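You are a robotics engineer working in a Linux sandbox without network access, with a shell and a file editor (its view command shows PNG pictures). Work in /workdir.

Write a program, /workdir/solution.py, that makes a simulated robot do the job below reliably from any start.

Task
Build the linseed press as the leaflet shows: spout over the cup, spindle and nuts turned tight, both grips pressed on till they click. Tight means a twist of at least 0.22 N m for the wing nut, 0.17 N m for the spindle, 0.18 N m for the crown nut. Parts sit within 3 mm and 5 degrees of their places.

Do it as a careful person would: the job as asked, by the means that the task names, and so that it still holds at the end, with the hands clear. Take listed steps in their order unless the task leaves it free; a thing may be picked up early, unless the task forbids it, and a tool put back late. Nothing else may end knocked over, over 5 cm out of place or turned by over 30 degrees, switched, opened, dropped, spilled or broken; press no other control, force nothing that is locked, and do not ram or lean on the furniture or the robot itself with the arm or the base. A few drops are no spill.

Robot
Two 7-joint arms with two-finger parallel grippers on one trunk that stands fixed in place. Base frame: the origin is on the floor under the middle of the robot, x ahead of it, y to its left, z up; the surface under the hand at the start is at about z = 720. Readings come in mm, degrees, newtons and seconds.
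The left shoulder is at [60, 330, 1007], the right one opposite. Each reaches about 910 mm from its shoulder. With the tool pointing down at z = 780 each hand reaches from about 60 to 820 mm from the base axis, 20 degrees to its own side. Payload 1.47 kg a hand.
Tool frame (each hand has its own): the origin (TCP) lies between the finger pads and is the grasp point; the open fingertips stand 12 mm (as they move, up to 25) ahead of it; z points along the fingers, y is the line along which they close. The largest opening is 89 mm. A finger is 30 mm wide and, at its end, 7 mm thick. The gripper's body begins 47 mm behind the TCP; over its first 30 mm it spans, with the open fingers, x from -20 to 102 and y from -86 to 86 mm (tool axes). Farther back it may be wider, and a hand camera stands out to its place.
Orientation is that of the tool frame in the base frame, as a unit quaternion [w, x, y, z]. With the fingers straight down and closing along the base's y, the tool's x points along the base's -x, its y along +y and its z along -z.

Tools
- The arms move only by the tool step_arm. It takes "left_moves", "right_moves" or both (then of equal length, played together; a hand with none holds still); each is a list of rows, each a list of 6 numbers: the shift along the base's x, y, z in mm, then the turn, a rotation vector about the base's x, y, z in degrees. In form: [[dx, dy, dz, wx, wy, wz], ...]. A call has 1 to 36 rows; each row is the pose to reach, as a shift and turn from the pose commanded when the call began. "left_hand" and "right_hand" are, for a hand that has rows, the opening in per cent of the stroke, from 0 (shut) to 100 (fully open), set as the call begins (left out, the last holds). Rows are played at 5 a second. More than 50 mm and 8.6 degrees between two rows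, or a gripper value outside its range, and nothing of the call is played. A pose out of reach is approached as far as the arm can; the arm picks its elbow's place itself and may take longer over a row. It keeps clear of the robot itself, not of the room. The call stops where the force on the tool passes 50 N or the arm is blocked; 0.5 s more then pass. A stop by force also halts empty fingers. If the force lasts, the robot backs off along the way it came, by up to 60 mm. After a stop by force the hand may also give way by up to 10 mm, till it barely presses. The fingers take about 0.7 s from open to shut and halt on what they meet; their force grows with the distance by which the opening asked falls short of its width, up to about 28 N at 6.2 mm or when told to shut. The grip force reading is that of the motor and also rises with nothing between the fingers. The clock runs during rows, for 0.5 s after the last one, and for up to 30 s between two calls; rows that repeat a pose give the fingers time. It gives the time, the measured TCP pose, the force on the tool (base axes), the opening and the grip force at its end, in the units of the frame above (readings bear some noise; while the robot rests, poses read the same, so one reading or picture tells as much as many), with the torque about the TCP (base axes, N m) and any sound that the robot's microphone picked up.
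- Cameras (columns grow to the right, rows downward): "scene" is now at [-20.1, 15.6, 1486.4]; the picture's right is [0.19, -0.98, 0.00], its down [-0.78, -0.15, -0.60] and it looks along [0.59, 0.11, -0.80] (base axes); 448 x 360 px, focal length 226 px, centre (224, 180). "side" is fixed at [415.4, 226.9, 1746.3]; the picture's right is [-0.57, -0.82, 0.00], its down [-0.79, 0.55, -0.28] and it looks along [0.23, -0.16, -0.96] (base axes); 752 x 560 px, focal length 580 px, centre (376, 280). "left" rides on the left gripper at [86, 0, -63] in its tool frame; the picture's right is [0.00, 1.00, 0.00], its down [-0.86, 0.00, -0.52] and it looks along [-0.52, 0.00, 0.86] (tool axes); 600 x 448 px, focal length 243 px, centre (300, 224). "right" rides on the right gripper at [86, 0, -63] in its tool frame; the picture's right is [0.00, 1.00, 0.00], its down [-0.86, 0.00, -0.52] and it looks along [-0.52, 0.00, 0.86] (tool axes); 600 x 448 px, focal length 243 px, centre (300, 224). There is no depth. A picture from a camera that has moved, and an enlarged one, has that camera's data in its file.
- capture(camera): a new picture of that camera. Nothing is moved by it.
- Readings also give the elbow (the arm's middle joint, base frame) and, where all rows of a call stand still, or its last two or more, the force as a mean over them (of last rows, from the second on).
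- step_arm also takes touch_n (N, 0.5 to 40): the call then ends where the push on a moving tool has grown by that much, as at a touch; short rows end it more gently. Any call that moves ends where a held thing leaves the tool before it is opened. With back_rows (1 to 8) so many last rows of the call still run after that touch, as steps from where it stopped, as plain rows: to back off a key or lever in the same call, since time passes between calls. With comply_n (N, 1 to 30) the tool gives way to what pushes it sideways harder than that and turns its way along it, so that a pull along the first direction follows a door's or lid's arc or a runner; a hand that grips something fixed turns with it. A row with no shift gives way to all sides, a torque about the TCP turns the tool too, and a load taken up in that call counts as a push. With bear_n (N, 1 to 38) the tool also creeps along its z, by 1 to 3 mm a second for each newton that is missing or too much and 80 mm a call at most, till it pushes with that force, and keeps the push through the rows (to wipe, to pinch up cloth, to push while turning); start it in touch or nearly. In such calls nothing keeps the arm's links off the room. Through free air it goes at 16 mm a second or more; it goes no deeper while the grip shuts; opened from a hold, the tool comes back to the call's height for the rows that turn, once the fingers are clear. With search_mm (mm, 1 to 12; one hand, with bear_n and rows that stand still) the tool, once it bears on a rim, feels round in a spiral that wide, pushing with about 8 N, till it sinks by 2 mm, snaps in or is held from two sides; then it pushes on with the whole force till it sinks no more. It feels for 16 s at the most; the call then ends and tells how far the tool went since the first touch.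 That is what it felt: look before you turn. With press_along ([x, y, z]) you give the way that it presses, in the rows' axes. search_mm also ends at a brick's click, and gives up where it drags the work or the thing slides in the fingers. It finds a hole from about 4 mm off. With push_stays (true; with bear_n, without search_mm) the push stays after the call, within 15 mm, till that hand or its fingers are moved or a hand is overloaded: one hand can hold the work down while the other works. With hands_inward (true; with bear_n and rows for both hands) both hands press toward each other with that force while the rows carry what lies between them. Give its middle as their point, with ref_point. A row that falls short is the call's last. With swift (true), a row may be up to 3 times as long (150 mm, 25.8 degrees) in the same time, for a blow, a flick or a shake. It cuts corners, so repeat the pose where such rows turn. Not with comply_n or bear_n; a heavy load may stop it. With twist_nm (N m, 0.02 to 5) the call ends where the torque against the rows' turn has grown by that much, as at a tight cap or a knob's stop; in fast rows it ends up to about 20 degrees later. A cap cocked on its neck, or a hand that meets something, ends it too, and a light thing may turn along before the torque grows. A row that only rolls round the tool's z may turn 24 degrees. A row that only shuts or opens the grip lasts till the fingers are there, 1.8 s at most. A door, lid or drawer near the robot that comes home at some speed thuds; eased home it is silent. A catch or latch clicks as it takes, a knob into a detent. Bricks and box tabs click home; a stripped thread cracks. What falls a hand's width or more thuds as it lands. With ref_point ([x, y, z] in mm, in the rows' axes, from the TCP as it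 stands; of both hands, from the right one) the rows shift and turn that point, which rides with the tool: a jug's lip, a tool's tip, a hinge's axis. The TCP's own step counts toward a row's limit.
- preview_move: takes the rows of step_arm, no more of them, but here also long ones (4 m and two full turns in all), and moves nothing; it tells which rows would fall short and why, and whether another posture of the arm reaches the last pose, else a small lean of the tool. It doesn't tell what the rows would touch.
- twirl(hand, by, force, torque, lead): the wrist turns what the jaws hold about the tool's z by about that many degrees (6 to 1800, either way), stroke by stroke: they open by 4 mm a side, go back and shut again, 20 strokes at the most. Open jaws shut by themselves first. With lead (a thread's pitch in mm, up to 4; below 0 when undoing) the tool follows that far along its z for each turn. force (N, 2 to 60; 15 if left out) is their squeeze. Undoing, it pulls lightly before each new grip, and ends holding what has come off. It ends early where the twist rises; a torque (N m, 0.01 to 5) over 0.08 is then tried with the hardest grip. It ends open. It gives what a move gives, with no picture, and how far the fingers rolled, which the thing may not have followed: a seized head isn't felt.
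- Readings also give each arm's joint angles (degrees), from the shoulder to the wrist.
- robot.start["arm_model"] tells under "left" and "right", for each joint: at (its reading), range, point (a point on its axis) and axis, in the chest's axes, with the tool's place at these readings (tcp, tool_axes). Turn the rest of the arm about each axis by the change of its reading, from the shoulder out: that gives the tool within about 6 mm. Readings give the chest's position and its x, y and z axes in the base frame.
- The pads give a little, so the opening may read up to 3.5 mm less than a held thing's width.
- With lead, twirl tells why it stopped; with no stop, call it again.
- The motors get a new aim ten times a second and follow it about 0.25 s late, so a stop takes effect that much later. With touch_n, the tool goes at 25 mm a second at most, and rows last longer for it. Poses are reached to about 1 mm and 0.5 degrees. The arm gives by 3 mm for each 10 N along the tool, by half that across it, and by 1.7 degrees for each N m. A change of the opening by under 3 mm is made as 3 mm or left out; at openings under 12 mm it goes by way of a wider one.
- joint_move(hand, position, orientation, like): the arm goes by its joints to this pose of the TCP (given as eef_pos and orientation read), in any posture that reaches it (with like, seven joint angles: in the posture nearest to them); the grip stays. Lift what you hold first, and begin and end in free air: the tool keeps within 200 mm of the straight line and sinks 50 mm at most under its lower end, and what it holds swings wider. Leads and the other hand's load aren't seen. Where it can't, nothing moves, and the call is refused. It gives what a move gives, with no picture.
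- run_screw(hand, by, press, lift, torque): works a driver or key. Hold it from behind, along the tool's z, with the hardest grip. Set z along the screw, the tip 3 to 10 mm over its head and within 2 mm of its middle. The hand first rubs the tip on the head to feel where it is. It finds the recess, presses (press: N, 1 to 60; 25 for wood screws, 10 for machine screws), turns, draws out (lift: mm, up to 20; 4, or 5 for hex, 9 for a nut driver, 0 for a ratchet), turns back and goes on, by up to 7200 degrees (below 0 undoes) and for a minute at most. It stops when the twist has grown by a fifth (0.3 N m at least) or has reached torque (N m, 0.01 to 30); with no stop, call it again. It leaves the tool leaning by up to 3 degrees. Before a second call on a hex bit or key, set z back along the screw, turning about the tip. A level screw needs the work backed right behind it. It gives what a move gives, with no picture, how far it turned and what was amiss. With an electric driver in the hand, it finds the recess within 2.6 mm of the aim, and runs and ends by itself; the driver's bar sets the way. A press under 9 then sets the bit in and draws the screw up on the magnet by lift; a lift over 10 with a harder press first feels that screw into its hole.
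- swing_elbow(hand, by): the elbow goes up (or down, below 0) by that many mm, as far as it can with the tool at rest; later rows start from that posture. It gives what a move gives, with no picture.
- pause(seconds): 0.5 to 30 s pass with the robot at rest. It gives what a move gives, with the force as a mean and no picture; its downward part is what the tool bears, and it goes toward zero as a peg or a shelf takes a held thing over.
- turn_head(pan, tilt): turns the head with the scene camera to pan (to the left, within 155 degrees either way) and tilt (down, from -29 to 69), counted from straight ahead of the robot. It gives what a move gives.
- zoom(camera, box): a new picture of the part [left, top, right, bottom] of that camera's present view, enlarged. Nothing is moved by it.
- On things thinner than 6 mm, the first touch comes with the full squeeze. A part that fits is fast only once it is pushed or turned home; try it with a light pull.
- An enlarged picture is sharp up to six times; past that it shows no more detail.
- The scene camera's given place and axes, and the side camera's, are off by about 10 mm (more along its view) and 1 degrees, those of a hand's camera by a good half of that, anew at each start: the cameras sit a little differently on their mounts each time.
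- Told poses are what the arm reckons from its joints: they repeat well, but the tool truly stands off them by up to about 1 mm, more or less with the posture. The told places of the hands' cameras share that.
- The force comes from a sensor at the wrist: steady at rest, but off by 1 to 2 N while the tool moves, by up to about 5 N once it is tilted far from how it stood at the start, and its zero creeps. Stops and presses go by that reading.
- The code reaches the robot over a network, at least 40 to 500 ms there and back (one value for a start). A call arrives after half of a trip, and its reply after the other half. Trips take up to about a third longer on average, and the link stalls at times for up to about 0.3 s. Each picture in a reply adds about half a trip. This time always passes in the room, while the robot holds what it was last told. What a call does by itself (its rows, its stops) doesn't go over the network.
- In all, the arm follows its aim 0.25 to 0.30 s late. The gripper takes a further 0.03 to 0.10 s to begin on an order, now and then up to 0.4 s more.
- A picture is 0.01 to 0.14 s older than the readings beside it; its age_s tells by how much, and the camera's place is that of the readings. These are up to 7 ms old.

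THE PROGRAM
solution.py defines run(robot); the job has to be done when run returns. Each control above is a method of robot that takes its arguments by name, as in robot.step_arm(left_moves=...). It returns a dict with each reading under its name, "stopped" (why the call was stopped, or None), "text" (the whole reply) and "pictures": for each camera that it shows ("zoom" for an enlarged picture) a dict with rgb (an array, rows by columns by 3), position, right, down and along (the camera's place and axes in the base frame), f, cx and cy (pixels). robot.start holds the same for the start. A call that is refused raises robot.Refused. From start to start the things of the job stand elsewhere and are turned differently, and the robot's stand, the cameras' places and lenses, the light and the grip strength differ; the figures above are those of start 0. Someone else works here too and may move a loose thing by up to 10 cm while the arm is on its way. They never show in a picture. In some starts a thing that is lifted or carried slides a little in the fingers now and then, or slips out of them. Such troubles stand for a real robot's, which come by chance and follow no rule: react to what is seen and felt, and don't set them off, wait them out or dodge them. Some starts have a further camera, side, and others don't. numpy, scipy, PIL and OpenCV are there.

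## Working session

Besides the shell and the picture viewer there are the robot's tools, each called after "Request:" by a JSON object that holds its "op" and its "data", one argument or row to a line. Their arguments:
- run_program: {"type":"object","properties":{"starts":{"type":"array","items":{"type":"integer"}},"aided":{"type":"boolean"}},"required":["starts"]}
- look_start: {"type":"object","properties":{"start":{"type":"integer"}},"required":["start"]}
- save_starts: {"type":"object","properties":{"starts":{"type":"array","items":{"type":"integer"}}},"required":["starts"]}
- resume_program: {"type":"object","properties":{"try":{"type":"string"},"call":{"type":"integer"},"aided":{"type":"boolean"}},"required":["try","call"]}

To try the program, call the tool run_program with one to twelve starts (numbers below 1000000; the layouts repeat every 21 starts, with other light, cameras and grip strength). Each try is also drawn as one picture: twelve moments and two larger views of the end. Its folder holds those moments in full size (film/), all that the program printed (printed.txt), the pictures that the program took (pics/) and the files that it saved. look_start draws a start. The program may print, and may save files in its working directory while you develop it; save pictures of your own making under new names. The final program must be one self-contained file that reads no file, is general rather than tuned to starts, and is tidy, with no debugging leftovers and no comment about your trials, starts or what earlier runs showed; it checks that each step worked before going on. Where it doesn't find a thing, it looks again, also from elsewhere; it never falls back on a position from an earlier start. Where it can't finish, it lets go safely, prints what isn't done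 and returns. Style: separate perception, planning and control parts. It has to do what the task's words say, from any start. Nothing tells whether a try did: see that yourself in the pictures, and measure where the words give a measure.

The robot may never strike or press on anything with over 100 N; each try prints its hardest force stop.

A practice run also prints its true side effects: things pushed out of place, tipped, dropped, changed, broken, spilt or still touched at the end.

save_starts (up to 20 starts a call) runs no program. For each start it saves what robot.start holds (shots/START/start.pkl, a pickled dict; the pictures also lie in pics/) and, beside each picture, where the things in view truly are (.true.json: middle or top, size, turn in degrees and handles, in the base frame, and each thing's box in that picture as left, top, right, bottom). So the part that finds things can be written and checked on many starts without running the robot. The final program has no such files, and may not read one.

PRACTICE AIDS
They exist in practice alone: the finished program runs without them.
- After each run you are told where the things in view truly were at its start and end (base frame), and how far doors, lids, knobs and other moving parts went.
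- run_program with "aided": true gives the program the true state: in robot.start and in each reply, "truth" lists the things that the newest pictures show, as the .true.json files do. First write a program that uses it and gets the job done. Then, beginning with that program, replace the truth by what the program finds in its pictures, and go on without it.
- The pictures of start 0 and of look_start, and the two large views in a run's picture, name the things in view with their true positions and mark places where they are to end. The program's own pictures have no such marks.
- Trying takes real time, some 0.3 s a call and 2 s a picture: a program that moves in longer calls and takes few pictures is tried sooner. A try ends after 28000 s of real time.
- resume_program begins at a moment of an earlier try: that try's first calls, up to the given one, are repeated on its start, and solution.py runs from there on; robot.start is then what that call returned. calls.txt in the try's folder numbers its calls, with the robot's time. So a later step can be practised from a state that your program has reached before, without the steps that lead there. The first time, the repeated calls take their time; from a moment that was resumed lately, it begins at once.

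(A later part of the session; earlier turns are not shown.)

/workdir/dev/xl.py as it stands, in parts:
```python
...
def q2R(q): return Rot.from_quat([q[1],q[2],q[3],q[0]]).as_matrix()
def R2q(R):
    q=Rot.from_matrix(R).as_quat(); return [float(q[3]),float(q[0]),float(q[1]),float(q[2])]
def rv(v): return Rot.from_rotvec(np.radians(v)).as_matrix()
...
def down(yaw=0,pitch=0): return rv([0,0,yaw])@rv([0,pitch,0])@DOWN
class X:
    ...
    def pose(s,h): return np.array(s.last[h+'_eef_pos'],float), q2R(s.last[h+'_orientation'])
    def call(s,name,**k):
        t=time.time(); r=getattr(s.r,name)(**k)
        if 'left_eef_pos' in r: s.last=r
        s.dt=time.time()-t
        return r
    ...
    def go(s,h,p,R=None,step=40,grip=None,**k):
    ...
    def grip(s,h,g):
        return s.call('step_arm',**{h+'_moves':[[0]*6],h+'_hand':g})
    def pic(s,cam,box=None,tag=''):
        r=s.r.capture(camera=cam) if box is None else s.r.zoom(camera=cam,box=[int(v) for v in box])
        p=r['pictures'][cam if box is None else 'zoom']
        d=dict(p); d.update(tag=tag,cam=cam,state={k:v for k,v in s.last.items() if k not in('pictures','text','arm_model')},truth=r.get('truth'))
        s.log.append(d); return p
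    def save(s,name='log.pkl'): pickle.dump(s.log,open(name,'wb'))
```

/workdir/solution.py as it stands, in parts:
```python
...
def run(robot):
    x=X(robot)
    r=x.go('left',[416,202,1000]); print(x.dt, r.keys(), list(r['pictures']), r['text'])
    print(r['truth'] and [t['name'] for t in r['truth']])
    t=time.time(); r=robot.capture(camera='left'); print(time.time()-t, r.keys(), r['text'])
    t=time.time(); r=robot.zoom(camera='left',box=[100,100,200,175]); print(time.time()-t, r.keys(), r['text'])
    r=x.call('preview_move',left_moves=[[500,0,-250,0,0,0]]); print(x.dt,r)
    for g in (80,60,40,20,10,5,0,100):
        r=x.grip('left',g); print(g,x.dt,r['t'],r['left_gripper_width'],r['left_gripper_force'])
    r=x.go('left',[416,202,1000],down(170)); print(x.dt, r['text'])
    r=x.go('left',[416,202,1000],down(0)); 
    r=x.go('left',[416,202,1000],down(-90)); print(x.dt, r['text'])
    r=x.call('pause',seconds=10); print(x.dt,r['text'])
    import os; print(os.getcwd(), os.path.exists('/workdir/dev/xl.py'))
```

Request:
{"op": "run_program", "data": {
  "starts": [0],
  "aided": true
}}

```text
start 0: the program ran to its end; ended at 34 s after 16 calls; force stops 0; side effects: none; picture: runs/005_start0/film.png
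truly, at the start (base frame, mm): press base middle [603.0, 36.0, 811.0], turned -90.0 degrees; catch cup middle [485.0, 421.0, 736.0], turned 159.0 degrees; drip pan middle [717.0, 446.0, 729.0], turned 99.0 degrees; drain plate middle [526.0, 345.0, 726.0], turned 82.0 degrees; cage ring middle [651.0, 297.0, 731.0], turned -98.0 degrees; cage ring middle [774.0, 86.0, 731.0], turned -46.0 degrees; cage ring middle [765.0, 173.0, 731.0], turned -89.0 degrees; linseed puck middle [771.0, 0.0, 732.0], turned -164.0 degrees; press piston middle [819.0, -68.0, 738.0], turned 173.0 degrees; crosshead middle [665.0, -177.0, 732.0], turned -90.0 degrees; pillar middle [727.0, -110.0, 794.0], turned -90.0 degrees; thick washer middle [463.0, -198.0, 723.0], turned 54.0 degrees; pillar middle [727.0, -230.0, 794.0], turned -90.0 degrees; thick washer middle [485.0, -59.0, 723.0], turned 74.0 degrees; turning bar middle [377.0, 82.0, 734.0], turned 39.0 degrees; wing nut middle [422.0, -39.0, 730.0], turned 55.0 degrees
truly, at the end (base frame, mm): press base middle [603.0, 36.0, 811.0], turned -90.0 degrees; catch cup middle [485.0, 421.0, 736.0], turned 159.0 degrees; drip pan middle [717.0, 446.0, 729.0], turned 99.0 degrees; drain plate middle [526.0, 345.0, 726.0], turned 82.0 degrees; cage ring middle [651.0, 297.0, 731.0], turned -98.0 degrees; cage ring middle [774.0, 86.0, 731.0], turned -46.0 degrees; cage ring middle [765.0, 173.0, 731.0], turned -89.0 degrees; linseed puck middle [771.0, 0.0, 732.0], turned -164.0 degrees; press piston middle [819.0, -68.0, 738.0], turned 173.0 degrees; crosshead middle [665.0, -177.0, 732.0], turned -90.0 degrees; pillar middle [727.0, -110.0, 794.0], turned -90.0 degrees; thick washer middle [463.0, -198.0, 723.0], turned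 54.0 degrees; pillar middle [727.0, -230.0, 794.0], turned -90.0 degrees; thick washer middle [485.0, -59.0, 723.0], turned 74.0 degrees; turning bar middle [377.0, 82.0, 734.0], turned 39.0 degrees; wing nut middle [422.0, -39.0, 730.0], turned 55.0 degrees

left_gripper_width: 88.8
left_gripper_force: 0.0
left_joint angles: [12.6, -18.9, 6.3, 130.5, 2.2, 68.4, 7.9]
left_elbow: [13.9, 334.1, 1301.1]
right_eef_pos: [412.9, -208.7, 1071.6]
right_orientation: [0.0, -0.001, 1.0, 0.001]
right_contact_force: [0.0, 0.0, 0.1]
right_moment: [0.0, -0.01, 0.0]
right_gripper_width: 88.8
right_gripper_force: 0.0
right_joint angles: [79.5, -32.9, -45.4, 119.1, -22.8, 85.6, -139.2]
right_elbow: [73.0, -463.0, 1273.0]
left joints allow a turn about the tool's z of: [190.0, -220.0]
chest position: [0.0, -0.2, 1006.9]
chest axes: [[1.0, 0.0, 0.0], [0.0, 1.0, 0.0], [0.0, 0.0, 1.0]]
head pan, tilt: [10.7, 52.8]
1.8009724617004395 t: 23.5
left_eef_pos: [415.1, 203.0, 1000.1]
left_orientation: [-0.002, 0.672, 0.74, 0.001]
left_contact_force: [0.0, -0.1, 0.0]
left_moment: [0.01, 0.0, 0.0]
left_gripper_width: 88.8
left_gripper_force: 0.1
left_joint angles: [158.9, -113.8, -26.9, 119.9, -81.8, 155.4, -175.0]
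left_elbow: [335.9, 411.0, 932.0]
left hand out of reach, approached as far as the arm can: row 12 (row 12: the arm would meet the robot's body; short by 0.0 mm and 5.0 degrees)
right_eef_pos: [412.9, -208.6, 1071.6]
right_orientation: [0.0, -0.001, 1.0, 0.001]
right_contact_force: [0.0, -0.3, 0.0]
right_moment: [0.05, 0.0, 0.0]
right_gripper_width: 88.8
right_gripper_force: 0.0
right_joint angles: [79.5, -32.9, -45.4, 119.1, -22.8, 85.6, -139.2]
right_elbow: [73.0, -463.0, 1273.0]
left joints allow a turn about the tool's z of: [0.0, -360.0]
chest position: [0.0, -0.2, 1006.9]
chest axes: [[1.0, 0.0, 0.0], [0.0, 1.0, 0.0], [0.0, 0.0, 1.0]]
head pan, tilt: [10.7, 52.8]
3.9992260932922363 t: 34.1
left_eef_pos: [415.1, 203.0, 1000.2]
left_orientation: [-0.001, 0.672, 0.74, 0.0]
left_contact_force: [-0.2, 0.1, -0.2]
left_mean force: [-0.14, 0.04, -0.06]
left_moment: [-0.02, -0.01, 0.0]
left_gripper_width: 88.8
left_gripper_force: 0.1
left_joint angles: [158.9, -113.8, -26.9, 119.9, -81.8, 155.4, -175.0]
left_elbow: [335.9, 411.0, 932.0]
right_eef_pos: [412.9, -208.6, 1071.6]
right_orientation: [0.0, -0.001, 1.0, 0.001]
right_contact_force: [0.0, 0.0, 0.1]
right_mean force: [0.01, -0.16, 0.15]
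right_moment: [0.01, 0.0, 0.0]
right_gripper_width: 88.8
right_gripper_force: 0.0
right_joint angles: [79.5, -32.9, -45.4, 119.1, -22.8, 85.6, -139.2]
right_elbow: [73.0, -463.0, 1273.0]
chest position: [0.0, -0.2, 1006.9]
chest axes: [[1.0, 0.0, 0.0], [0.0, 1.0, 0.0], [0.0, 0.0, 1.0]]
head pan, tilt: [10.7, 52.8]
/workdir/runs/005_start0 True
```

```bash
cd /workdir; d=$(ls -d runs/* | tail -1); cat $d/printed.txt; cat $d/calls.txt; ls $d/pics
```

```text
0.5219700336456299 dict_keys(['stopped', 'text', 't', 'left_eef_pos', 'left_orientation', 'left_contact_force', 'left_moment', 'left_gripper_width', 'left_gripper_force', 'left_joint angles', 'left_elbow', 'right_eef_pos', 'right_orientation', 'right_contact_force', 'right_moment', 'right_gripper_width', 'right_gripper_force', 'right_joint angles', 'right_elbow', "left joints allow a turn about the tool's z of", 'chest position', 'chest axes', 'head pan, tilt', 'truth', 'pictures']) [] t: 1.0
left_eef_pos: [416.1, 201.8, 1000.3]
left_orientation: [-0.001, -0.001, 1.0, 0.001]
left_contact_force: [0.0, 0.4, 0.0]
left_moment: [-0.05, 0.02, 0.0]
left_gripper_width: 88.8
left_gripper_force: 0.1
left_joint angles: [37.3, -19.4, -15.5, 130.2, -5.5, 68.7, -155.3]
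left_elbow: [29.0, 371.1, 1300.1]
right_eef_pos: [412.9, -208.6, 1071.6]
right_orientation: [0.0, -0.001, 1.0, 0.001]
right_contact_force: [0.1, 0.3, 0.0]
right_moment: [-0.04, 0.02, 0.0]
right_gripper_width: 88.8
right_gripper_force: 0.1
right_joint angles: [79.5, -32.9, -45.4, 119.1, -22.8, 85.6, -139.2]
right_elbow: [73.0, -463.0, 1273.0]
left joints allow a turn about the tool's z of: [20.0, -360.0]
chest position: [-0.1, -0.2, 1006.9]
chest axes: [[1.0, 0.0, 0.0], [0.0, 1.0, 0.0], [0.0, 0.0, 1.0]]
head pan, tilt: [10.7, 52.8]
['press base', 'catch cup', 'drip pan', 'drain plate', 'cage ring', 'cage ring', 'cage ring', 'linseed puck', 'press piston', 'crosshead', 'pillar', 'thick washer', 'pillar', 'thick washer', 'turning bar', 'wing nut']
0.5338737964630127 dict_keys(['stopped', 'text', 'taken', 'truth', 'pictures']) taken
0.4346439838409424 dict_keys(['stopped', 'text', '5.97 times; it has an f, cx and cy of its own', 'truth', 'pictures']) 5.97 times; it has an f, cx and cy of its own
0.3414628505706787 {'stopped': None, 'text': 'left hand would fall short: row 1 (row 1: the arm is stretched; short by 163.0 mm and 0.0 degrees; no clear posture reaches the last pose from here)', 'left hand would fall short': 'row 1 (row 1: the arm is stretched; short by 163.0 mm and 0.0 degrees; no clear posture reaches the last pose from here)', 'truth': [{'name': 'press base', 'centre': [603.0, 36.0, 811.0], 'size': [196.0, 166.0, 182.0], 'yaw': -90.0, 'tilt': 0, 'foot_top_z': [720.0, 902.0]}, {'name': 'catch cup', 'centre': [485.0, 421.0, 736.0], 'size': [42.0, 42.0, 32.0], 'yaw': 159.0, 'tilt': 0, 'foot_top_z': [720.0, 752.0]}, {'name': 'drip pan', 'centre': [717.0, 446.0, 729.0], 'size': [84.0, 108.0, 18.0], 'yaw': 99.0, 'tilt': 0, 'foot_top_z': [720.0, 738.0]}, {'name': 'drain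 plate', 'centre': [526.0, 345.0, 726.0], 'size': [42.0, 42.0, 12.0], 'yaw': 82.0, 'tilt': 0, 'foot_top_z': [720.0, 732.0]}, {'name': 'cage ring', 'centre': [651.0, 297.0, 731.0], 'size': [57.0, 57.0, 22.0], 'yaw': -98.0, 'tilt': 0, 'foot_top_z': [720.0, 742.0]}, {'name': 'cage ring', 'centre': [774.0, 86.0, 731.0], 'size': [57.0, 57.0, 22.0], 'yaw': -46.0, 'tilt': 0, 'foot_top_z': [720.0, 742.0]}, {'name': 'cage ring', 'centre': [765.0, 173.0, 731.0], 'size': [57.0, 57.0, 22.0], 'yaw': -89.0, 'tilt': 0, 'foot_top_z': [720.0, 742.0]}, {'name': 'linseed puck', 'centre': [771.0, 0.0, 732.0], 'size': [42.0, 42.0, 24.0], 'yaw': -164.0, 'tilt': 0, 'foot_top_z': [720.0, 744.0]}, {'name': 'press piston', 'centre': [819.0, -68.0, 738.0], 'size': [44.0, 44.0, 36.0], 'yaw': 173.0, 'tilt': 0, 'foot_top_z': [720.0, 756.0]}, {'name': 'crosshead', 'centre': [665.0, -177.0, 732.0], 'size': [162.0, 33.0, 24.0], 'yaw': -90.0, 'tilt': 0, 'foot_top_z': [720.0, 744.0]}, {'name': 'pillar', 'centre': [727.0, -110.0, 794.0], 'size': [18.0, 18.0, 125.0], 'yaw': -90.0, 'tilt': 0, 'foot_top_z': [732.0, 857.0]}, {'name': 'thick washer', 'centre': [463.0, -198.0, 723.0], 'size': [22.0, 22.0, 6.0], 'yaw': 54.0, 'tilt': 0, 'foot_top_z': [720.0, 726.0]}, {'name': 'pillar', 'centre': [727.0, -230.0, 794.0], 'size': [18.0, 18.0, 125.0], 'yaw': -90.0, 'tilt': 0, 'foot_top_z': [732.0, 857.0]}, {'name': 'thick washer', 'centre': [485.0, -59.0, 723.0], 'size': [22.0, 22.0, 6.0], 'yaw': 74.0, 'tilt': 0, 'foot_top_z': [720.0, 726.0]}, {'name': 'turning bar', 'centre': [377.0, 82.0, 734.0], 'size': [128.0, 24.0, 28.0], 'yaw': 39.0, 'tilt': 0, 'foot_top_z': [720.0, 748.0]}, {'name': 'wing nut', 'centre': [422.0, -39.0, 730.0], 'size': [40.0, 18.0, 20.0], 'yaw': 55.0, 'tilt': 0, 'foot_top_z': [720.0, 740.0]}], 'pictures':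 {}}
80 0.47846245765686035 2.2 70.7 0.0
60 0.4875040054321289 3.1 52.9 0.0
40 0.46997833251953125 4.1 35.9 0.0
20 0.46858739852905273 5.0 18.1 0.3
10 0.6331768035888672 6.0 8.1 0.1
5 0.5332162380218506 7.0 4.1 0.1
0 0.5607030391693115 8.0 0.0 22.4
100 0.6455423831939697 9.3 88.8 0.1
2.3535611629486084 t: 14.5
left_eef_pos: [416.0, 202.3, 999.9]
left_orientation: [0.0, 0.996, -0.086, 0.0]
left_contact_force: [-0.2, -0.1, -0.5]
left_moment: [0.03, -0.03, 0.0]
left_gripper_width: 88.8
left_gripper_force: 0.0
left_joint angles: [12.6, -18.9, 6.3, 130.5, 2.2, 68.4, 7.9]
left_elbow: [13.9, 334.1, 1301.1]
right_eef_pos: [412.9, -208.7, 1071.6]
right_orientation: [0.0, -0.001, 1.0, 0.001]
right_contact_force: [0.0, 0.0, 0.1]
right_moment: [0.0, -0.01, 0.0]
right_gripper_width: 88.8
right_gripper_force: 0.0
right_joint angles: [79.5, -32.9, -45.4, 119.1, -22.8, 85.6, -139.2]
right_elbow: [73.0, -463.0, 1273.0]
left joints allow a turn about the tool's z of: [190.0, -220.0]
chest position: [0.0, -0.2, 1006.9]
chest axes: [[1.0, 0.0, 0.0], [0.0, 1.0, 0.0], [0.0, 0.0, 1.0]]
head pan, tilt: [10.7, 52.8]
1.8009724617004395 t: 23.5
left_eef_pos: [415.1, 203.0, 1000.1]
left_orientation: [-0.002, 0.672, 0.74, 0.001]
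left_contact_force: [0.0, -0.1, 0.0]
left_moment: [0.01, 0.0, 0.0]
left_gripper_width: 88.8
left_gripper_force: 0.1
left_joint angles: [158.9, -113.8, -26.9, 119.9, -81.8, 155.4, -175.0]
left_elbow: [335.9, 411.0, 932.0]
left hand out of reach, approached as far as the arm can: row 12 (row 12: the arm would meet the robot's body; short by 0.0 mm and 5.0 degrees)
right_eef_pos: [412.9, -208.6, 1071.6]
right_orientation: [0.0, -0.001, 1.0, 0.001]
right_contact_force: [0.0, -0.3, 0.0]
right_moment: [0.05, 0.0, 0.0]
right_gripper_width: 88.8
right_gripper_force: 0.0
right_joint angles: [79.5, -32.9, -45.4, 119.1, -22.8, 85.6, -139.2]
right_elbow: [73.0, -463.0, 1273.0]
left joints allow a turn about the tool's z of: [0.0, -360.0]
chest position: [0.0, -0.2, 1006.9]
chest axes: [[1.0, 0.0, 0.0], [0.0, 1.0, 0.0], [0.0, 0.0, 1.0]]
head pan, tilt: [10.7, 52.8]
3.9992260932922363 t: 34.1
left_eef_pos: [415.1, 203.0, 1000.2]
left_orientation: [-0.001, 0.672, 0.74, 0.0]
left_contact_force: [-0.2, 0.1, -0.2]
left_mean force: [-0.14, 0.04, -0.06]
left_moment: [-0.02, -0.01, 0.0]
left_gripper_width: 88.8
left_gripper_force: 0.1
left_joint angles: [158.9, -113.8, -26.9, 119.9, -81.8, 155.4, -175.0]
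left_elbow: [335.9, 411.0, 932.0]
right_eef_pos: [412.9, -208.6, 1071.6]
right_orientation: [0.0, -0.001, 1.0, 0.001]
right_contact_force: [0.0, 0.0, 0.1]
right_mean force: [0.01, -0.16, 0.15]
right_moment: [0.01, 0.0, 0.0]
right_gripper_width: 88.8
right_gripper_force: 0.0
right_joint angles: [79.5, -32.9, -45.4, 119.1, -22.8, 85.6, -139.2]
right_elbow: [73.0, -463.0, 1273.0]
chest position: [0.0, -0.2, 1006.9]
chest axes: [[1.0, 0.0, 0.0], [0.0, 1.0, 0.0], [0.0, 0.0, 1.0]]
head pan, tilt: [10.7, 52.8]
/workdir/runs/005_start0 True
1 1.0 s step_arm
2 1.0 s capture
3 1.1 s zoom
4 1.2 s preview_move
5 2.2 s step_arm
6 3.1 s step_arm
7 4.1 s step_arm
8 5.0 s step_arm
9 6.0 s step_arm
10 7.0 s step_arm
11 8.0 s step_arm
12 9.3 s step_arm
13 14.5 s step_arm
14 19.8 s step_arm
15 23.5 s step_arm
16 34.1 s pause
000_left.json
000_left.png
000_right.json
000_right.png
000_scene.json
000_scene.png
000_side.json
000_side.png
002_left.json
002_left.png
003_zoom.json
003_zoom.png
```

```bash
cd /workdir; cat >> dev/xl.py <<'EOF'

def axrot(a,t):
    x,y,z=a; c,s=np.cos(t),np.sin(t); C=1-c
    return np.array([[c+x*x*C,x*y*C-z*s,x*z*C+y*s],[y*x*C+z*s,c+y*y*C,y*z*C-x*s],[z*x*C-y*s,z*y*C+x*s,c+z*z*C]])
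class Kin:
    def __init__(s,start,h):
        m=start['arm_model'][h]; s.q0=np.array(m['at']); s.lim=np.array(m['range'])
        c=np.array(start['chest position']); A=np.array(start['chest axes']).T
        s.pt=np.array(m['point'])@A.T+c; s.ax=np.array(m['axis'])@A.T; s.ax/=np.linalg.norm(s.ax,axis=1)[:,None]
        s.tcp=A@np.array(m['tcp'])+c; s.R=A@np.array(m['tool_axes']).T
    def fk(s,q):
        R=np.eye(3); t=np.zeros(3); P=[];Ax=[]
        for i in range(7):
            P.append(R@s.pt[i]+t); Ax.append(R@s.ax[i])
            Q=axrot(s.ax[i],np.radians(q[i]-s.q0[i])); t=t+R@(s.pt[i]-Q@s.pt[i]); R=R@Q
        return R@s.tcp+t,R@s.R,np.array(P),np.array(Ax)
    def ik(s,p,R,q=None):
        d=np.array(p)-s.pt[0]; az=np.degrees(np.arctan2(d[1],d[0]))
        best=None
        for j7 in ((0,120,-120) if q is None else (None,)):
            qq=np.array([az*s.ax[0][2],0,0,90,0,80,j7],float) if q is None else np.array(q,float)
            for it in range(80):
                pp,RR,P,A=s.fk(qq)
                e=np.r_[(p-pp)/300,Rot.from_matrix(R@RR.T).as_rotvec()]
                J=np.vstack([np.cross(A,pp-P).T/300,A.T])
                Ji=J.T@np.linalg.inv(J@J.T+1e-4*np.eye(6))
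                z=np.zeros(7); z[2]=-np.radians(qq[2])*.5
                dq=Ji@e+(np.eye(7)-Ji@J)@z
                dq*=min(1,.3/np.abs(dq).max()); qq=np.clip(qq+np.degrees(dq),s.lim[:,0]+3,s.lim[:,1]-3)
                if np.abs(dq).max()<1e-4: break
            err=np.linalg.norm(e)*300
            if best is None or err<best[0]-.5: best=(err,qq)
        return best
def jm(x,h,p,R):
    k=Kin(x.r.start if 'arm_model' in x.r.start else x.start0,h); err,q=k.ik(np.array(p,float),R)
    if err>2: print('ik err',err,p)
    r=x.call('joint_move',hand=h,position=[float(v) for v in p],orientation=R2q(R),like=[float(v) for v in q])
    return r
EOF
cat > /tmp/e2.py <<'EOF'
def box_at(p,P,half):
    d=np.array(P)-p['position']; z=d@p['along']; u=p['cx']+p['f']*(d@p['right'])/z; v=p['cy']+p['f']*(d@p['down'])/z
    h=half*p['f']/z
    return [u-h*1.34,v-h,u+h*1.34,v+h]
def run(robot):
    x=X(robot); side=robot.start['pictures']['side']
    P=np.array([620,150,1060.])
    ray=P-side['position']; ray/=np.linalg.norm(ray)
    z=np.array([1.,-.3,0]); z-=ray*(z@ray); z/=np.linalg.norm(z)
    R1=np.column_stack([-ray,np.cross(z,-ray),z])
    r=jm(x,'left',P,R1); print(r['left_joint angles'],r['t'])
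    for k,a in enumerate((0,90,180)):
        R=R1@rv([0,0,a if a<180 else 170])
        x.go('left',P,R); print(x.last['left_joint angles'])
        for g in (100,64,30,0) if a<180 else (100,):
            x.grip('left',g)
            x.pic('side',box_at(side,P-z*60,110),tag=f'a{a} g{g}')
        x.grip('left',100)
        x.pic('side',box_at(side,P-z*160,220),tag=f'a{a} wide')
    x.save()
EOF
cat dev/xl.py /tmp/e2.py > solution.py
```

```text
(no output)
```

Request:
{"op": "run_program", "data": {
  "starts": [0]
}}

```text
start 0: the program crashed; ended at 10 s after 12 calls; force stops 0; side effects: none; picture: runs/006_start0/film.png
truly, at the start (base frame, mm): press base middle [603.0, 36.0, 811.0], turned -90.0 degrees; catch cup middle [485.0, 421.0, 736.0], turned 159.0 degrees; drip pan middle [717.0, 446.0, 729.0], turned 99.0 degrees; drain plate middle [526.0, 345.0, 726.0], turned 82.0 degrees; cage ring middle [651.0, 297.0, 731.0], turned -98.0 degrees; cage ring middle [774.0, 86.0, 731.0], turned -46.0 degrees; cage ring middle [765.0, 173.0, 731.0], turned -89.0 degrees; linseed puck middle [771.0, 0.0, 732.0], turned -164.0 degrees; press piston middle [819.0, -68.0, 738.0], turned 173.0 degrees; crosshead middle [665.0, -177.0, 732.0], turned -90.0 degrees; pillar middle [727.0, -110.0, 794.0], turned -90.0 degrees; thick washer middle [463.0, -198.0, 723.0], turned 54.0 degrees; pillar middle [727.0, -230.0, 794.0], turned -90.0 degrees; thick washer middle [485.0, -59.0, 723.0], turned 74.0 degrees; turning bar middle [377.0, 82.0, 734.0], turned 39.0 degrees; wing nut middle [422.0, -39.0, 730.0], turned 55.0 degrees
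truly, at the end (base frame, mm): press base middle [603.0, 36.0, 811.0], turned -90.0 degrees; catch cup middle [485.0, 421.0, 736.0], turned 159.0 degrees; drip pan middle [717.0, 446.0, 729.0], turned 99.0 degrees; drain plate middle [526.0, 345.0, 726.0], turned 82.0 degrees; cage ring middle [651.0, 297.0, 731.0], turned -98.0 degrees; cage ring middle [774.0, 86.0, 731.0], turned -46.0 degrees; cage ring middle [765.0, 173.0, 731.0], turned -89.0 degrees; linseed puck middle [771.0, 0.0, 732.0], turned -164.0 degrees; press piston middle [819.0, -68.0, 738.0], turned 173.0 degrees; crosshead middle [665.0, -177.0, 732.0], turned -90.0 degrees; pillar middle [727.0, -110.0, 794.0], turned -90.0 degrees; thick washer middle [463.0, -198.0, 723.0], turned 54.0 degrees; pillar middle [727.0, -230.0, 794.0], turned -90.0 degrees; thick washer middle [485.0, -59.0, 723.0], turned 74.0 degrees; turning bar middle [377.0, 82.0, 734.0], turned 39.0 degrees; wing nut middle [422.0, -39.0, 730.0], turned 55.0 degrees
[104.4, 54.2, -86.4, 139.4, -161.3, 62.7, -135.2] 3.9
[104.1, 54.4, -86.2, 139.4, -160.9, 63.2, -135.3]
Traceback (most recent call last):
  File "solution.py", line 95, in run
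    x.pic('side',box_at(side,P-z*160,220),tag=f'a{a} wide')
    ~~~~~^^^^^^^^^^^^^^^^^^^^^^^^^^^^^^^^^^^^^^^^^^^^^^^^^^
  File "solution.py", line 34, in pic
    r=s.r.capture(camera=cam) if box is None else s.r.zoom(camera=cam,box=[int(v) for v in box])
                                                  ~~~~~~~~^^^^^^^^^^^^^^^^^^^^^^^^^^^^^^^^^^^^^^
Refused: 568 is not a number from 0 to 560
```

```bash
cd /workdir; sed -i 's/return \[u-h\*1.34,v-h,u+h\*1.34,v+h\]/H,W=p["rgb"].shape[:2]; return [max(0,u-h*1.34),max(0,v-h),min(W,u+h*1.34),min(H,v+h)]/' /tmp/e2.py; cat dev/xl.py /tmp/e2.py > solution.py
```

```text
(no output)
```

Request:
{"op": "run_program", "data": {
  "starts": [0],
  "aided": true
}}

```text
start 0: the program ran to its end; ended at 22 s after 28 calls; force stops 0; side effects: none; picture: runs/007_start0/film.png
truly, at the start (base frame, mm): press base middle [603.0, 36.0, 811.0], turned -90.0 degrees; catch cup middle [485.0, 421.0, 736.0], turned 159.0 degrees; drip pan middle [717.0, 446.0, 729.0], turned 99.0 degrees; drain plate middle [526.0, 345.0, 726.0], turned 82.0 degrees; cage ring middle [651.0, 297.0, 731.0], turned -98.0 degrees; cage ring middle [774.0, 86.0, 731.0], turned -46.0 degrees; cage ring middle [765.0, 173.0, 731.0], turned -89.0 degrees; linseed puck middle [771.0, 0.0, 732.0], turned -164.0 degrees; press piston middle [819.0, -68.0, 738.0], turned 173.0 degrees; crosshead middle [665.0, -177.0, 732.0], turned -90.0 degrees; pillar middle [727.0, -110.0, 794.0], turned -90.0 degrees; thick washer middle [463.0, -198.0, 723.0], turned 54.0 degrees; pillar middle [727.0, -230.0, 794.0], turned -90.0 degrees; thick washer middle [485.0, -59.0, 723.0], turned 74.0 degrees; turning bar middle [377.0, 82.0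, 734.0], turned 39.0 degrees; wing nut middle [422.0, -39.0, 730.0], turned 55.0 degrees
truly, at the end (base frame, mm): press base middle [603.0, 36.0, 811.0], turned -90.0 degrees; catch cup middle [485.0, 421.0, 736.0], turned 159.0 degrees; drip pan middle [717.0, 446.0, 729.0], turned 99.0 degrees; drain plate middle [526.0, 345.0, 726.0], turned 82.0 degrees; cage ring middle [651.0, 297.0, 731.0], turned -98.0 degrees; cage ring middle [774.0, 86.0, 731.0], turned -46.0 degrees; cage ring middle [765.0, 173.0, 731.0], turned -89.0 degrees; linseed puck middle [771.0, 0.0, 732.0], turned -164.0 degrees; press piston middle [819.0, -68.0, 738.0], turned 173.0 degrees; crosshead middle [665.0, -177.0, 732.0], turned -90.0 degrees; pillar middle [727.0, -110.0, 794.0], turned -90.0 degrees; thick washer middle [463.0, -198.0, 723.0], turned 54.0 degrees; pillar middle [727.0, -230.0, 794.0], turned -90.0 degrees; thick washer middle [485.0, -59.0, 723.0], turned 74.0 degrees; turning bar middle [377.0, 82.0, 734.0], turned 39.0 degrees; wing nut middle [422.0, -39.0, 730.0], turned 55.0 degrees
[104.2, 54.4, -86.1, 139.5, -160.8, 63.2, -135.3] 3.8
[104.2, 54.0, -86.4, 139.6, -161.9, 63.3, -134.6]
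[104.2, 110.2, -91.9, 134.5, -156.9, 42.4, -175.5]
[103.6, 117.7, -93.1, 134.0, -159.2, 40.1, -175.4]
```

```bash
cd /workdir; cat > /tmp/v.py <<'EOF'
import sys,glob,pickle,numpy as np,cv2
sys.path.insert(0,'/workdir/dev'); from xl import *
L=pickle.load(open(sorted(glob.glob('/workdir/runs/*/log.pkl'))[-1],'rb'))
out=[]
for d in L:
    st=d['state']; p=np.array(st['left_eef_pos']); R=q2R(st['left_orientation'])
    a=int(d['tag'].split()[0][1:]); wide='wide' in d['tag']
    lat=R[:,1] if a!=90 else R[:,0]
    s=1.3 if wide else 3
    W,H=600,640
    # canvas: u -> lateral, v -> z
    O=p-lat*(W/2/s)-R[:,2]*((H-110)/s)
    K=np.array([[d['f'],0,d['cx']],[0,d['f'],d['cy']],[0,0,1]])@np.array([d['right'],d['down'],d['along']])
    Hm=K@np.column_stack([lat/s,R[:,2]/s,O-d['position']])
    im=cv2.warpPerspective(d['rgb'][...,::-1],Hm,(W,H),flags=cv2.WARP_INVERSE_MAP|cv2.INTER_CUBIC)
    im=(255*(im/255.)**.6).astype(np.uint8)
    g=50 if wide else 20
    for t in range(-400,401,g):
        u=int(W/2+t*s); v=int(H-110+t*s)
        for t2 in range(-400,401,g): cv2.circle(im,(u,int(H-110+t2*s)),1,(0,0,255),-1)
        cv2.putText(im,str(t),(u-10,12),0,.35,(0,255,255)); cv2.putText(im,str(t),(2,v+4),0,.35,(0,255,255))
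    cv2.putText(im,d['tag']+' %.1f'%st['left_gripper_width'],(40,H-10),0,.5,(0,255,255)); out.append(im)
print(len(out))
cv2.imwrite('/tmp/g1.png',np.vstack([np.hstack([out[0],out[1],out[3]]),np.hstack([out[5],out[4],out[9]])]))
EOF
python3 /tmp/v.py
```

```text
12
```

View /tmp/g1.png

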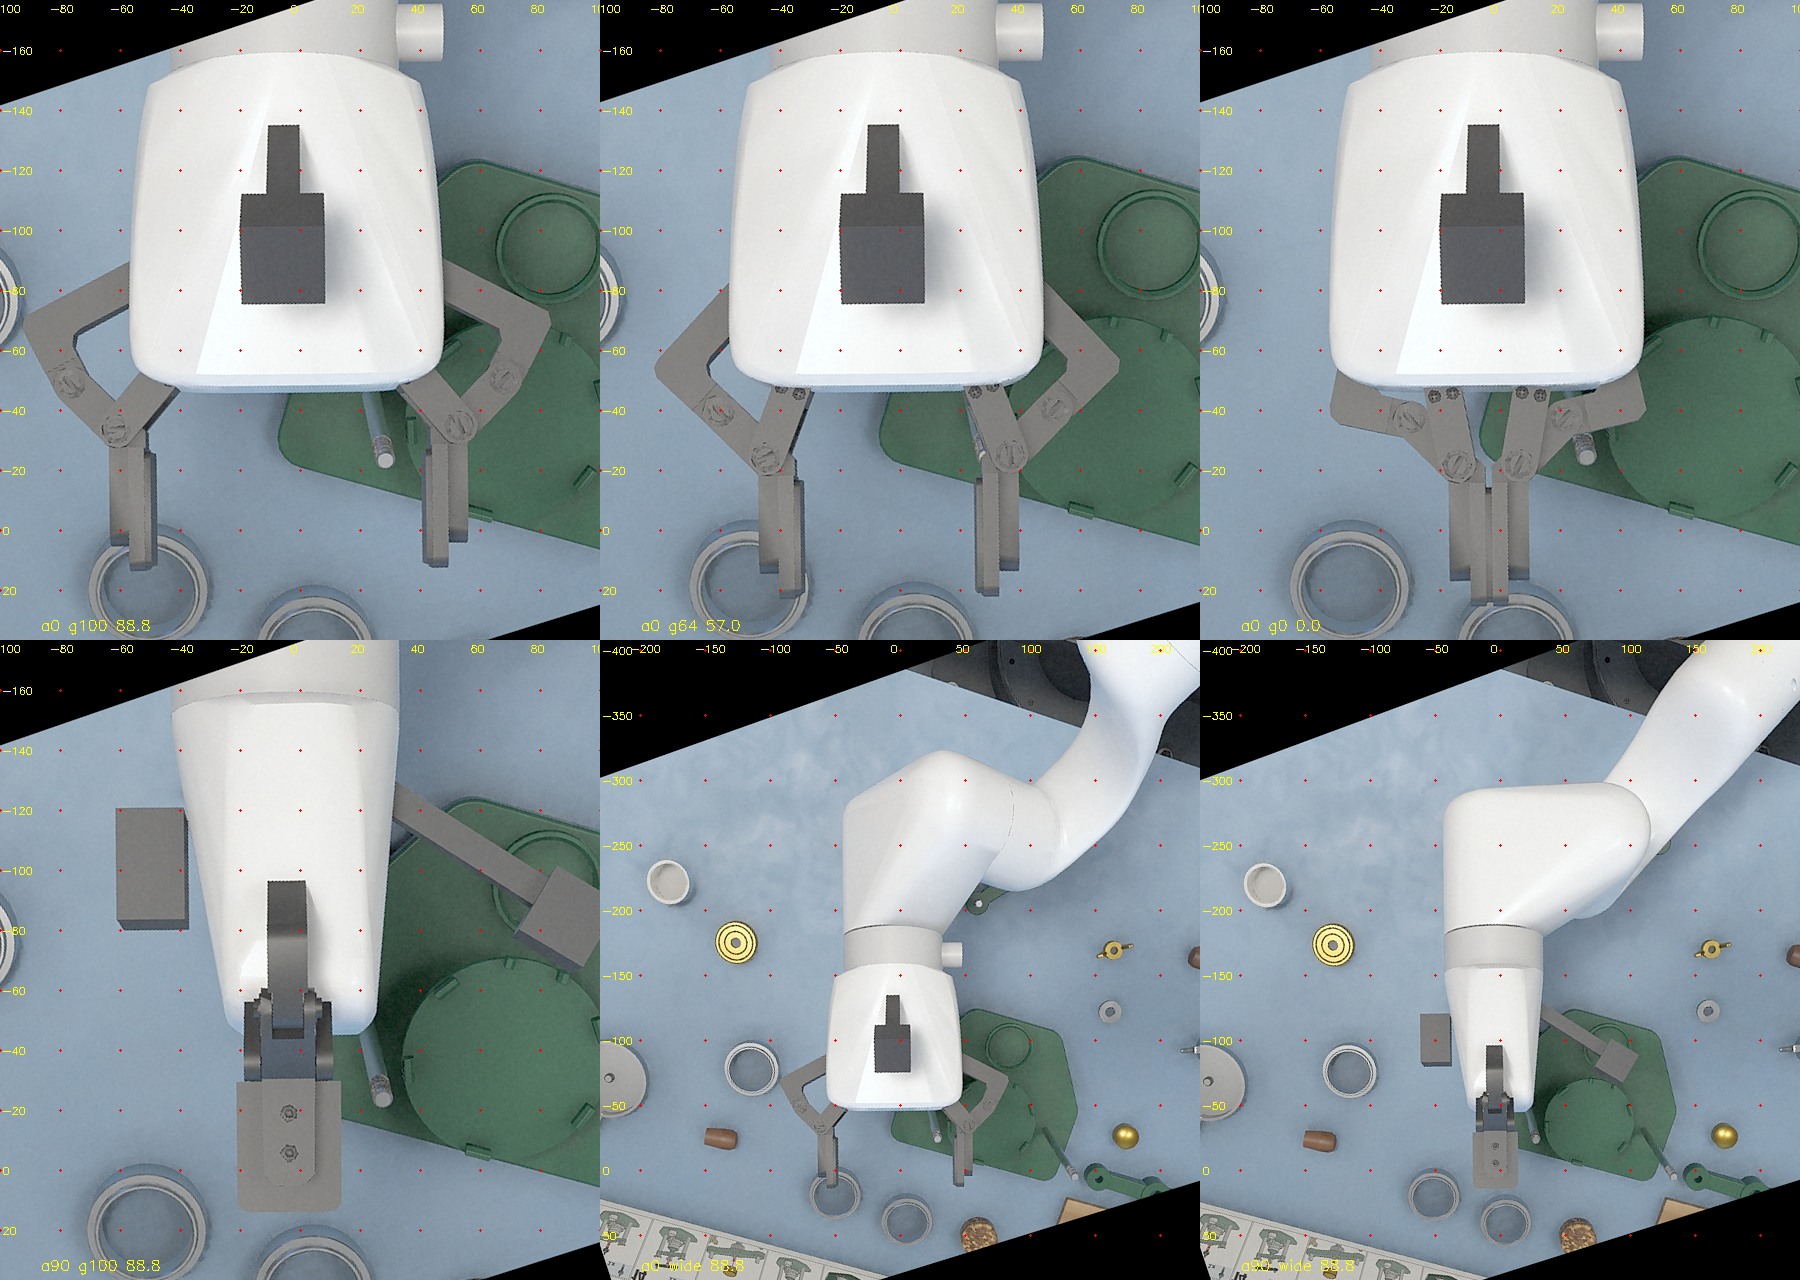

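```bash
cd /workdir; python3 - <<'EOF'
import json,numpy as np
c=json.load(open('start0/pics/000_side.json'))
def bp(u,v,z=730):
    d=np.array(c['along'])+np.array(c['right'])*(u-c['cx'])/c['f']+np.array(c['down'])*(v-c['cy'])/c['f']
    p=np.array(c['position']); return (p+d*(z-p[2])/d[2]).round()
for n,uv in dict(spindle=(538,283),crown=(470,248),grip1=(547,335),grip2=(231,323),nut2=(344,380),washer=(483,323),ring=(262,358)).items(): print(n,bp(*uv))
EOF
cat >> dev/xl.py <<'EOF'
def box_at(p,P,half):
    d=np.array(P)-p['position']; z=d@p['along']; u=p['cx']+p['f']*(d@p['right'])/z; v=p['cy']+p['f']*(d@p['down'])/z
    h=max(half*p['f']/z,37); H,W=p['rgb'].shape[:2]
    return [max(0,u-h*1.34),max(0,v-h),min(W,u+h*1.34),min(H,v+h)]
EOF
```

```text
spindle [ 483. -180.  730.]
crown [ 607. -120.  730.]
grip1 [ 399. -132.  730.]
grip2 [739. 316. 730.]
nut2 [540. 207. 730.]
washer [481. -52. 730.]
ring [654. 304. 730.]
```

```bash
cd /workdir; cat > /tmp/e3.py <<'EOF'
CAM=np.array([86,0,-63.]); CR=np.array([[0,1,0],[-.8556,0,-.5176],[-.5176,0,.8556]])
def nomcam(x,h):
    p,R=x.pose(h); return dict(position=p+R@CAM,right=R@CR[0],down=R@CR[1],along=R@CR[2],f=242.9,cx=300,cy=224,rgb=np.zeros((448,600)))
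def run(robot):
    x=X(robot)
    def visit(h,name,P,half,hover,yaws,off=25,pitch=0,extra=()):
        P=np.array(P,float); S=np.array([60,330 if h=='left' else -330]); az=np.degrees(np.arctan2(P[1]-S[1],P[0]-S[0]))
        p,R=x.pose(h)
        x.go(h,[p[0],p[1],max(p[2],980)])
        for i,yw in enumerate(yaws):
            R=down(az+yw); T=P+[0,0,hover]+R[:,0]*-off
            if i==0:
                jm(x,h,[T[0],T[1],max(980,T[2])],R)
            x.go(h,T,R); 
            x.pic(h,box_at(nomcam(x,h),P,half),tag=f'{name} {yw}')
            for (n2,P2,half2) in extra: x.pic(h,box_at(nomcam(x,h),P2,half2),tag=f'{n2} {yw}')
        print(name,x.last[h+'_joint angles'])
    Y=(60,180,300)
    jm(x,'right',[400,-400,1050],down(180))
    ex=[('rodL',[628,104,895],20),('rodR',[628,-32,895],20),('seat',[548,36,735],35),('plat',[628,36,772],55)]
    visit('left','base',[603,36,760],130,190,(30,90,150,210,270,330),off=0,extra=ex)
    visit('left','cup',[485,421,736],35,60,Y,0)
    visit('left','plate',[526,345,726],30,50,Y,0)
    visit('left','pan',[717,446,729],60,60,Y,0)
    visit('left','ring',[651,297,731],38,50,Y,0)
    visit('left','nut',[543,201,730],25,50,(60,120,180),0)
    visit('left','grip',[739,309,730],25,50,(60,120,180,240,300),0)
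    visit('left','bar',[377,82,730],60,60,(60,120,180,240,300),0)
    x.go('left',[377,82,1000]); jm(x,'left',[400,400,1050],down(180))
    visit('right','washer',[485,-59,723],18,50,(120,180,240),0)
    visit('right','spindle',[487,-187,730],42,50,(60,120,180,240,300),0)
    visit('right','grip',[402,-139,730],25,50,(60,120,180,240,300),0)
    visit('right','crown',[610,-127,728],20,60,(240,300),0)
    visit('right','cross',[665,-177,732],85,170,(60,180,300),30,extra=[('crossA',[665,-109,732],25),('crossM',[665,-177,732],25),('pillar',[727,-230,850],20),('rack',[727,-170,750],70),('piston',[819,-68,738],35),('puck',[771,0,732],35)])
    x.save()
EOF
cat dev/xl.py /tmp/e3.py > solution.py
```

```text
(no output)
```

Request:
{"op": "run_program", "data": {
  "starts": [0],
  "aided": true
}}

```text
start 0: the program crashed; ended at 208 s after 160 calls; force stops 1, the hardest at 50 N; side effects: none; picture: runs/008_start0/film.png
truly, at the start (base frame, mm): press base middle [603.0, 36.0, 811.0], turned -90.0 degrees; catch cup middle [485.0, 421.0, 736.0], turned 159.0 degrees; drip pan middle [717.0, 446.0, 729.0], turned 99.0 degrees; drain plate middle [526.0, 345.0, 726.0], turned 82.0 degrees; cage ring middle [651.0, 297.0, 731.0], turned -98.0 degrees; cage ring middle [774.0, 86.0, 731.0], turned -46.0 degrees; cage ring middle [765.0, 173.0, 731.0], turned -89.0 degrees; linseed puck middle [771.0, 0.0, 732.0], turned -164.0 degrees; press piston middle [819.0, -68.0, 738.0], turned 173.0 degrees; crosshead middle [665.0, -177.0, 732.0], turned -90.0 degrees; pillar middle [727.0, -110.0, 794.0], turned -90.0 degrees; thick washer middle [463.0, -198.0, 723.0], turned 54.0 degrees; pillar middle [727.0, -230.0, 794.0], turned -90.0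 degrees; thick washer middle [485.0, -59.0, 723.0], turned 74.0 degrees; turning bar middle [377.0, 82.0, 734.0], turned 39.0 degrees; wing nut middle [422.0, -39.0, 730.0], turned 55.0 degrees
truly, at the end (base frame, mm): press base middle [603.0, 36.0, 811.0], turned -90.0 degrees; catch cup middle [485.0, 421.0, 736.0], turned 159.0 degrees; drip pan middle [717.0, 446.0, 729.0], turned 99.0 degrees; drain plate middle [526.0, 345.0, 726.0], turned 82.0 degrees; cage ring middle [651.0, 297.0, 731.0], turned -98.0 degrees; cage ring middle [774.0, 86.0, 731.0], turned -46.0 degrees; cage ring middle [765.0, 173.0, 731.0], turned -89.0 degrees; linseed puck middle [771.0, 0.0, 732.0], turned -164.0 degrees; press piston middle [819.0, -68.0, 738.0], turned 173.0 degrees; crosshead middle [665.0, -177.0, 732.0], turned -90.0 degrees; pillar middle [727.0, -110.0, 794.0], turned -90.0 degrees; thick washer middle [463.0, -198.0, 723.0], turned 54.0 degrees; pillar middle [727.0, -230.0, 794.0], turned -90.0 degrees; thick washer middle [485.0, -59.0, 723.0], turned 74.0 degrees; turning bar middle [377.0, 82.0, 734.0], turned 39.0 degrees; wing nut middle [422.0, -39.0, 730.0], turned 55.0 degrees
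base [60.3, 38.5, -46.9, 77.3, 28.0, 76.1, 134.5]
cup [16.0, 11.9, -27.6, 135.8, 9.7, 34.1, 112.9]
plate [48.2, 28.3, -50.0, 127.3, 35.0, 39.3, 95.0]
pan [14.8, 58.4, -40.9, 70.2, 38.3, 64.4, 101.8]
ring [38.3, 46.3, -43.4, 96.0, 38.3, 53.3, 96.8]
nut [34.1, 23.7, -19.5, 121.4, 12.9, 36.9, -9.2]
grip [23.5, 61.2, -38.6, 64.4, 37.2, 65.8, 103.6]
bar [51.1, 6.6, -12.8, 143.0, 3.0, 30.4, 117.7]
washer [11.5, 25.6, 21.5, 120.2, -15.6, 36.8, -49.2]
spindle [-19.0, 19.1, 36.9, 132.3, -20.9, 34.0, -104.9]
grip [4.3, 7.3, 24.2, 145.2, -6.4, 28.3, -115.2]
stopped stopped in row 5 (right hand): the force on the tool passed its limit at 50 N (the readings are from after the stop); the commanded pose is now the measured one
crown [9.1, 35.8, 13.0, 98.6, -10.3, 47.1, -113.3]
Traceback (most recent call last):
  File "solution.py", line 114, in run
    visit('right','cross',[665,-177,732],85,170,(60,180,300),30,extra=[('crossA',[665,-109,732],25),('crossM',[665,-177,732],25),('pillar',[727,-230,850],20),('rack',[727,-170,750],70),('piston',[819,-68,738],35),('puck',[771,0,732],35)])
    ~~~~~^^^^^^^^^^^^^^^^^^^^^^^^^^^^^^^^^^^^^^^^^^^^^^^^^^^^^^^^^^^^^^^^^^^^^^^^^^^^^^^^^^^^^^^^^^^^^^^^^^^^^^^^^^^^^^^^^^^^^^^^^^^^^^^^^^^^^^^^^^^^^^^^^^^^^^^^^^^^^^^^^^^^^^^^^^^^^^^^^^^^^^^^^^^^^^^^^^^^^^^^^^^^^^^^^^^^^^^^^^^^^^^^^^^^^
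  File "solution.py", line 96, in visit
    for (n2,P2,half2) in extra: x.pic(h,box_at(nomcam(x,h),P2,half2),tag=f'{n2} {yw}')
                                ~~~~~^^^^^^^^^^^^^^^^^^^^^^^^^^^^^^^^^^^^^^^^^^^^^^^^^
  File "solution.py", line 34, in pic
    r=s.r.capture(camera=cam) if box is None else s.r.zoom(camera=cam,box=[int(v) for v in box])
                                                  ~~~~~~~~^^^^^^^^^^^^^^^^^^^^^^^^^^^^^^^^^^^^^^
Refused: -118 is not a number from 0 to 448
```

```bash
cd /workdir; cat > dev/mont.py <<'EOF'
import sys,glob,pickle,numpy as np,cv2
def montage(ims,cols,name,scale=1):
    ims=[cv2.resize(i,None,fx=scale,fy=scale,interpolation=cv2.INTER_AREA) if scale!=1 else i for i in ims]
    h=max(i.shape[0] for i in ims); w=max(i.shape[1] for i in ims); rows=-(-len(ims)//cols)
    o=np.zeros((rows*h,cols*w,3),np.uint8)
    for k,i in enumerate(ims): o[k//cols*h:k//cols*h+i.shape[0],k%cols*w:k%cols*w+i.shape[1]]=i
    cv2.imwrite(name,o)
def lab(d):
    im=np.ascontiguousarray(d['rgb'][...,::-1]); cv2.putText(im,d['tag'],(5,20),0,.6,(0,255,255),2); return im
EOF
python3 - <<'EOF'
import sys; sys.path.insert(0,'/workdir/dev')
from mont import *
f=sorted(glob.glob('/workdir/runs/*/log.pkl'))[-1]; print(f)
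L=pickle.load(open(f,'rb'))
print([(i,d['tag']) for i,d in enumerate(L)])
T={d['tag']:d for d in L}
montage([lab(T[t]) for t in ['base 210','rodL 210','seat 330','plat 330','cup 180','plate 180','pan 60','ring 180','nut 120']],3,'/tmp/a.png')
EOF
```

```text
/workdir/runs/007_start0/log.pkl
[(0, 'a0 g100'), (1, 'a0 g64'), (2, 'a0 g30'), (3, 'a0 g0'), (4, 'a0 wide'), (5, 'a90 g100'), (6, 'a90 g64'), (7, 'a90 g30'), (8, 'a90 g0'), (9, 'a90 wide'), (10, 'a180 g100'), (11, 'a180 wide')]Traceback (most recent call last):
  File "<stdin>", line 7, in <module>
KeyError: 'base 210'
```

View /tmp/a.png

```text
The path /tmp/a.png does not exist. Please provide a valid path.
```

```bash
cd /workdir; python3 - <<'EOF'
s=open('/tmp/e3.py').read()
s=s.replace("visit('right','crown',[610,-127,728],20,60,(240,300),0)","visit('right','crown',[610,-127,728],20,190,(60,180,300),0)")
s=s.replace("85,170,(60,180,300),30","85,190,(60,180,300),0")
open('/tmp/e3.py','w').write(s)
s=open('dev/xl.py').read()
s=s.replace("        r=s.r.capture(camera=cam) if box","        if box is not None and (box[2]-box[0]<20 or box[3]-box[1]<20): return None\n        r=s.r.capture(camera=cam) if box")
open('dev/xl.py','w').write(s)
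EOF
cat dev/xl.py /tmp/e3.py > solution.py
```

```text
(no output)
```

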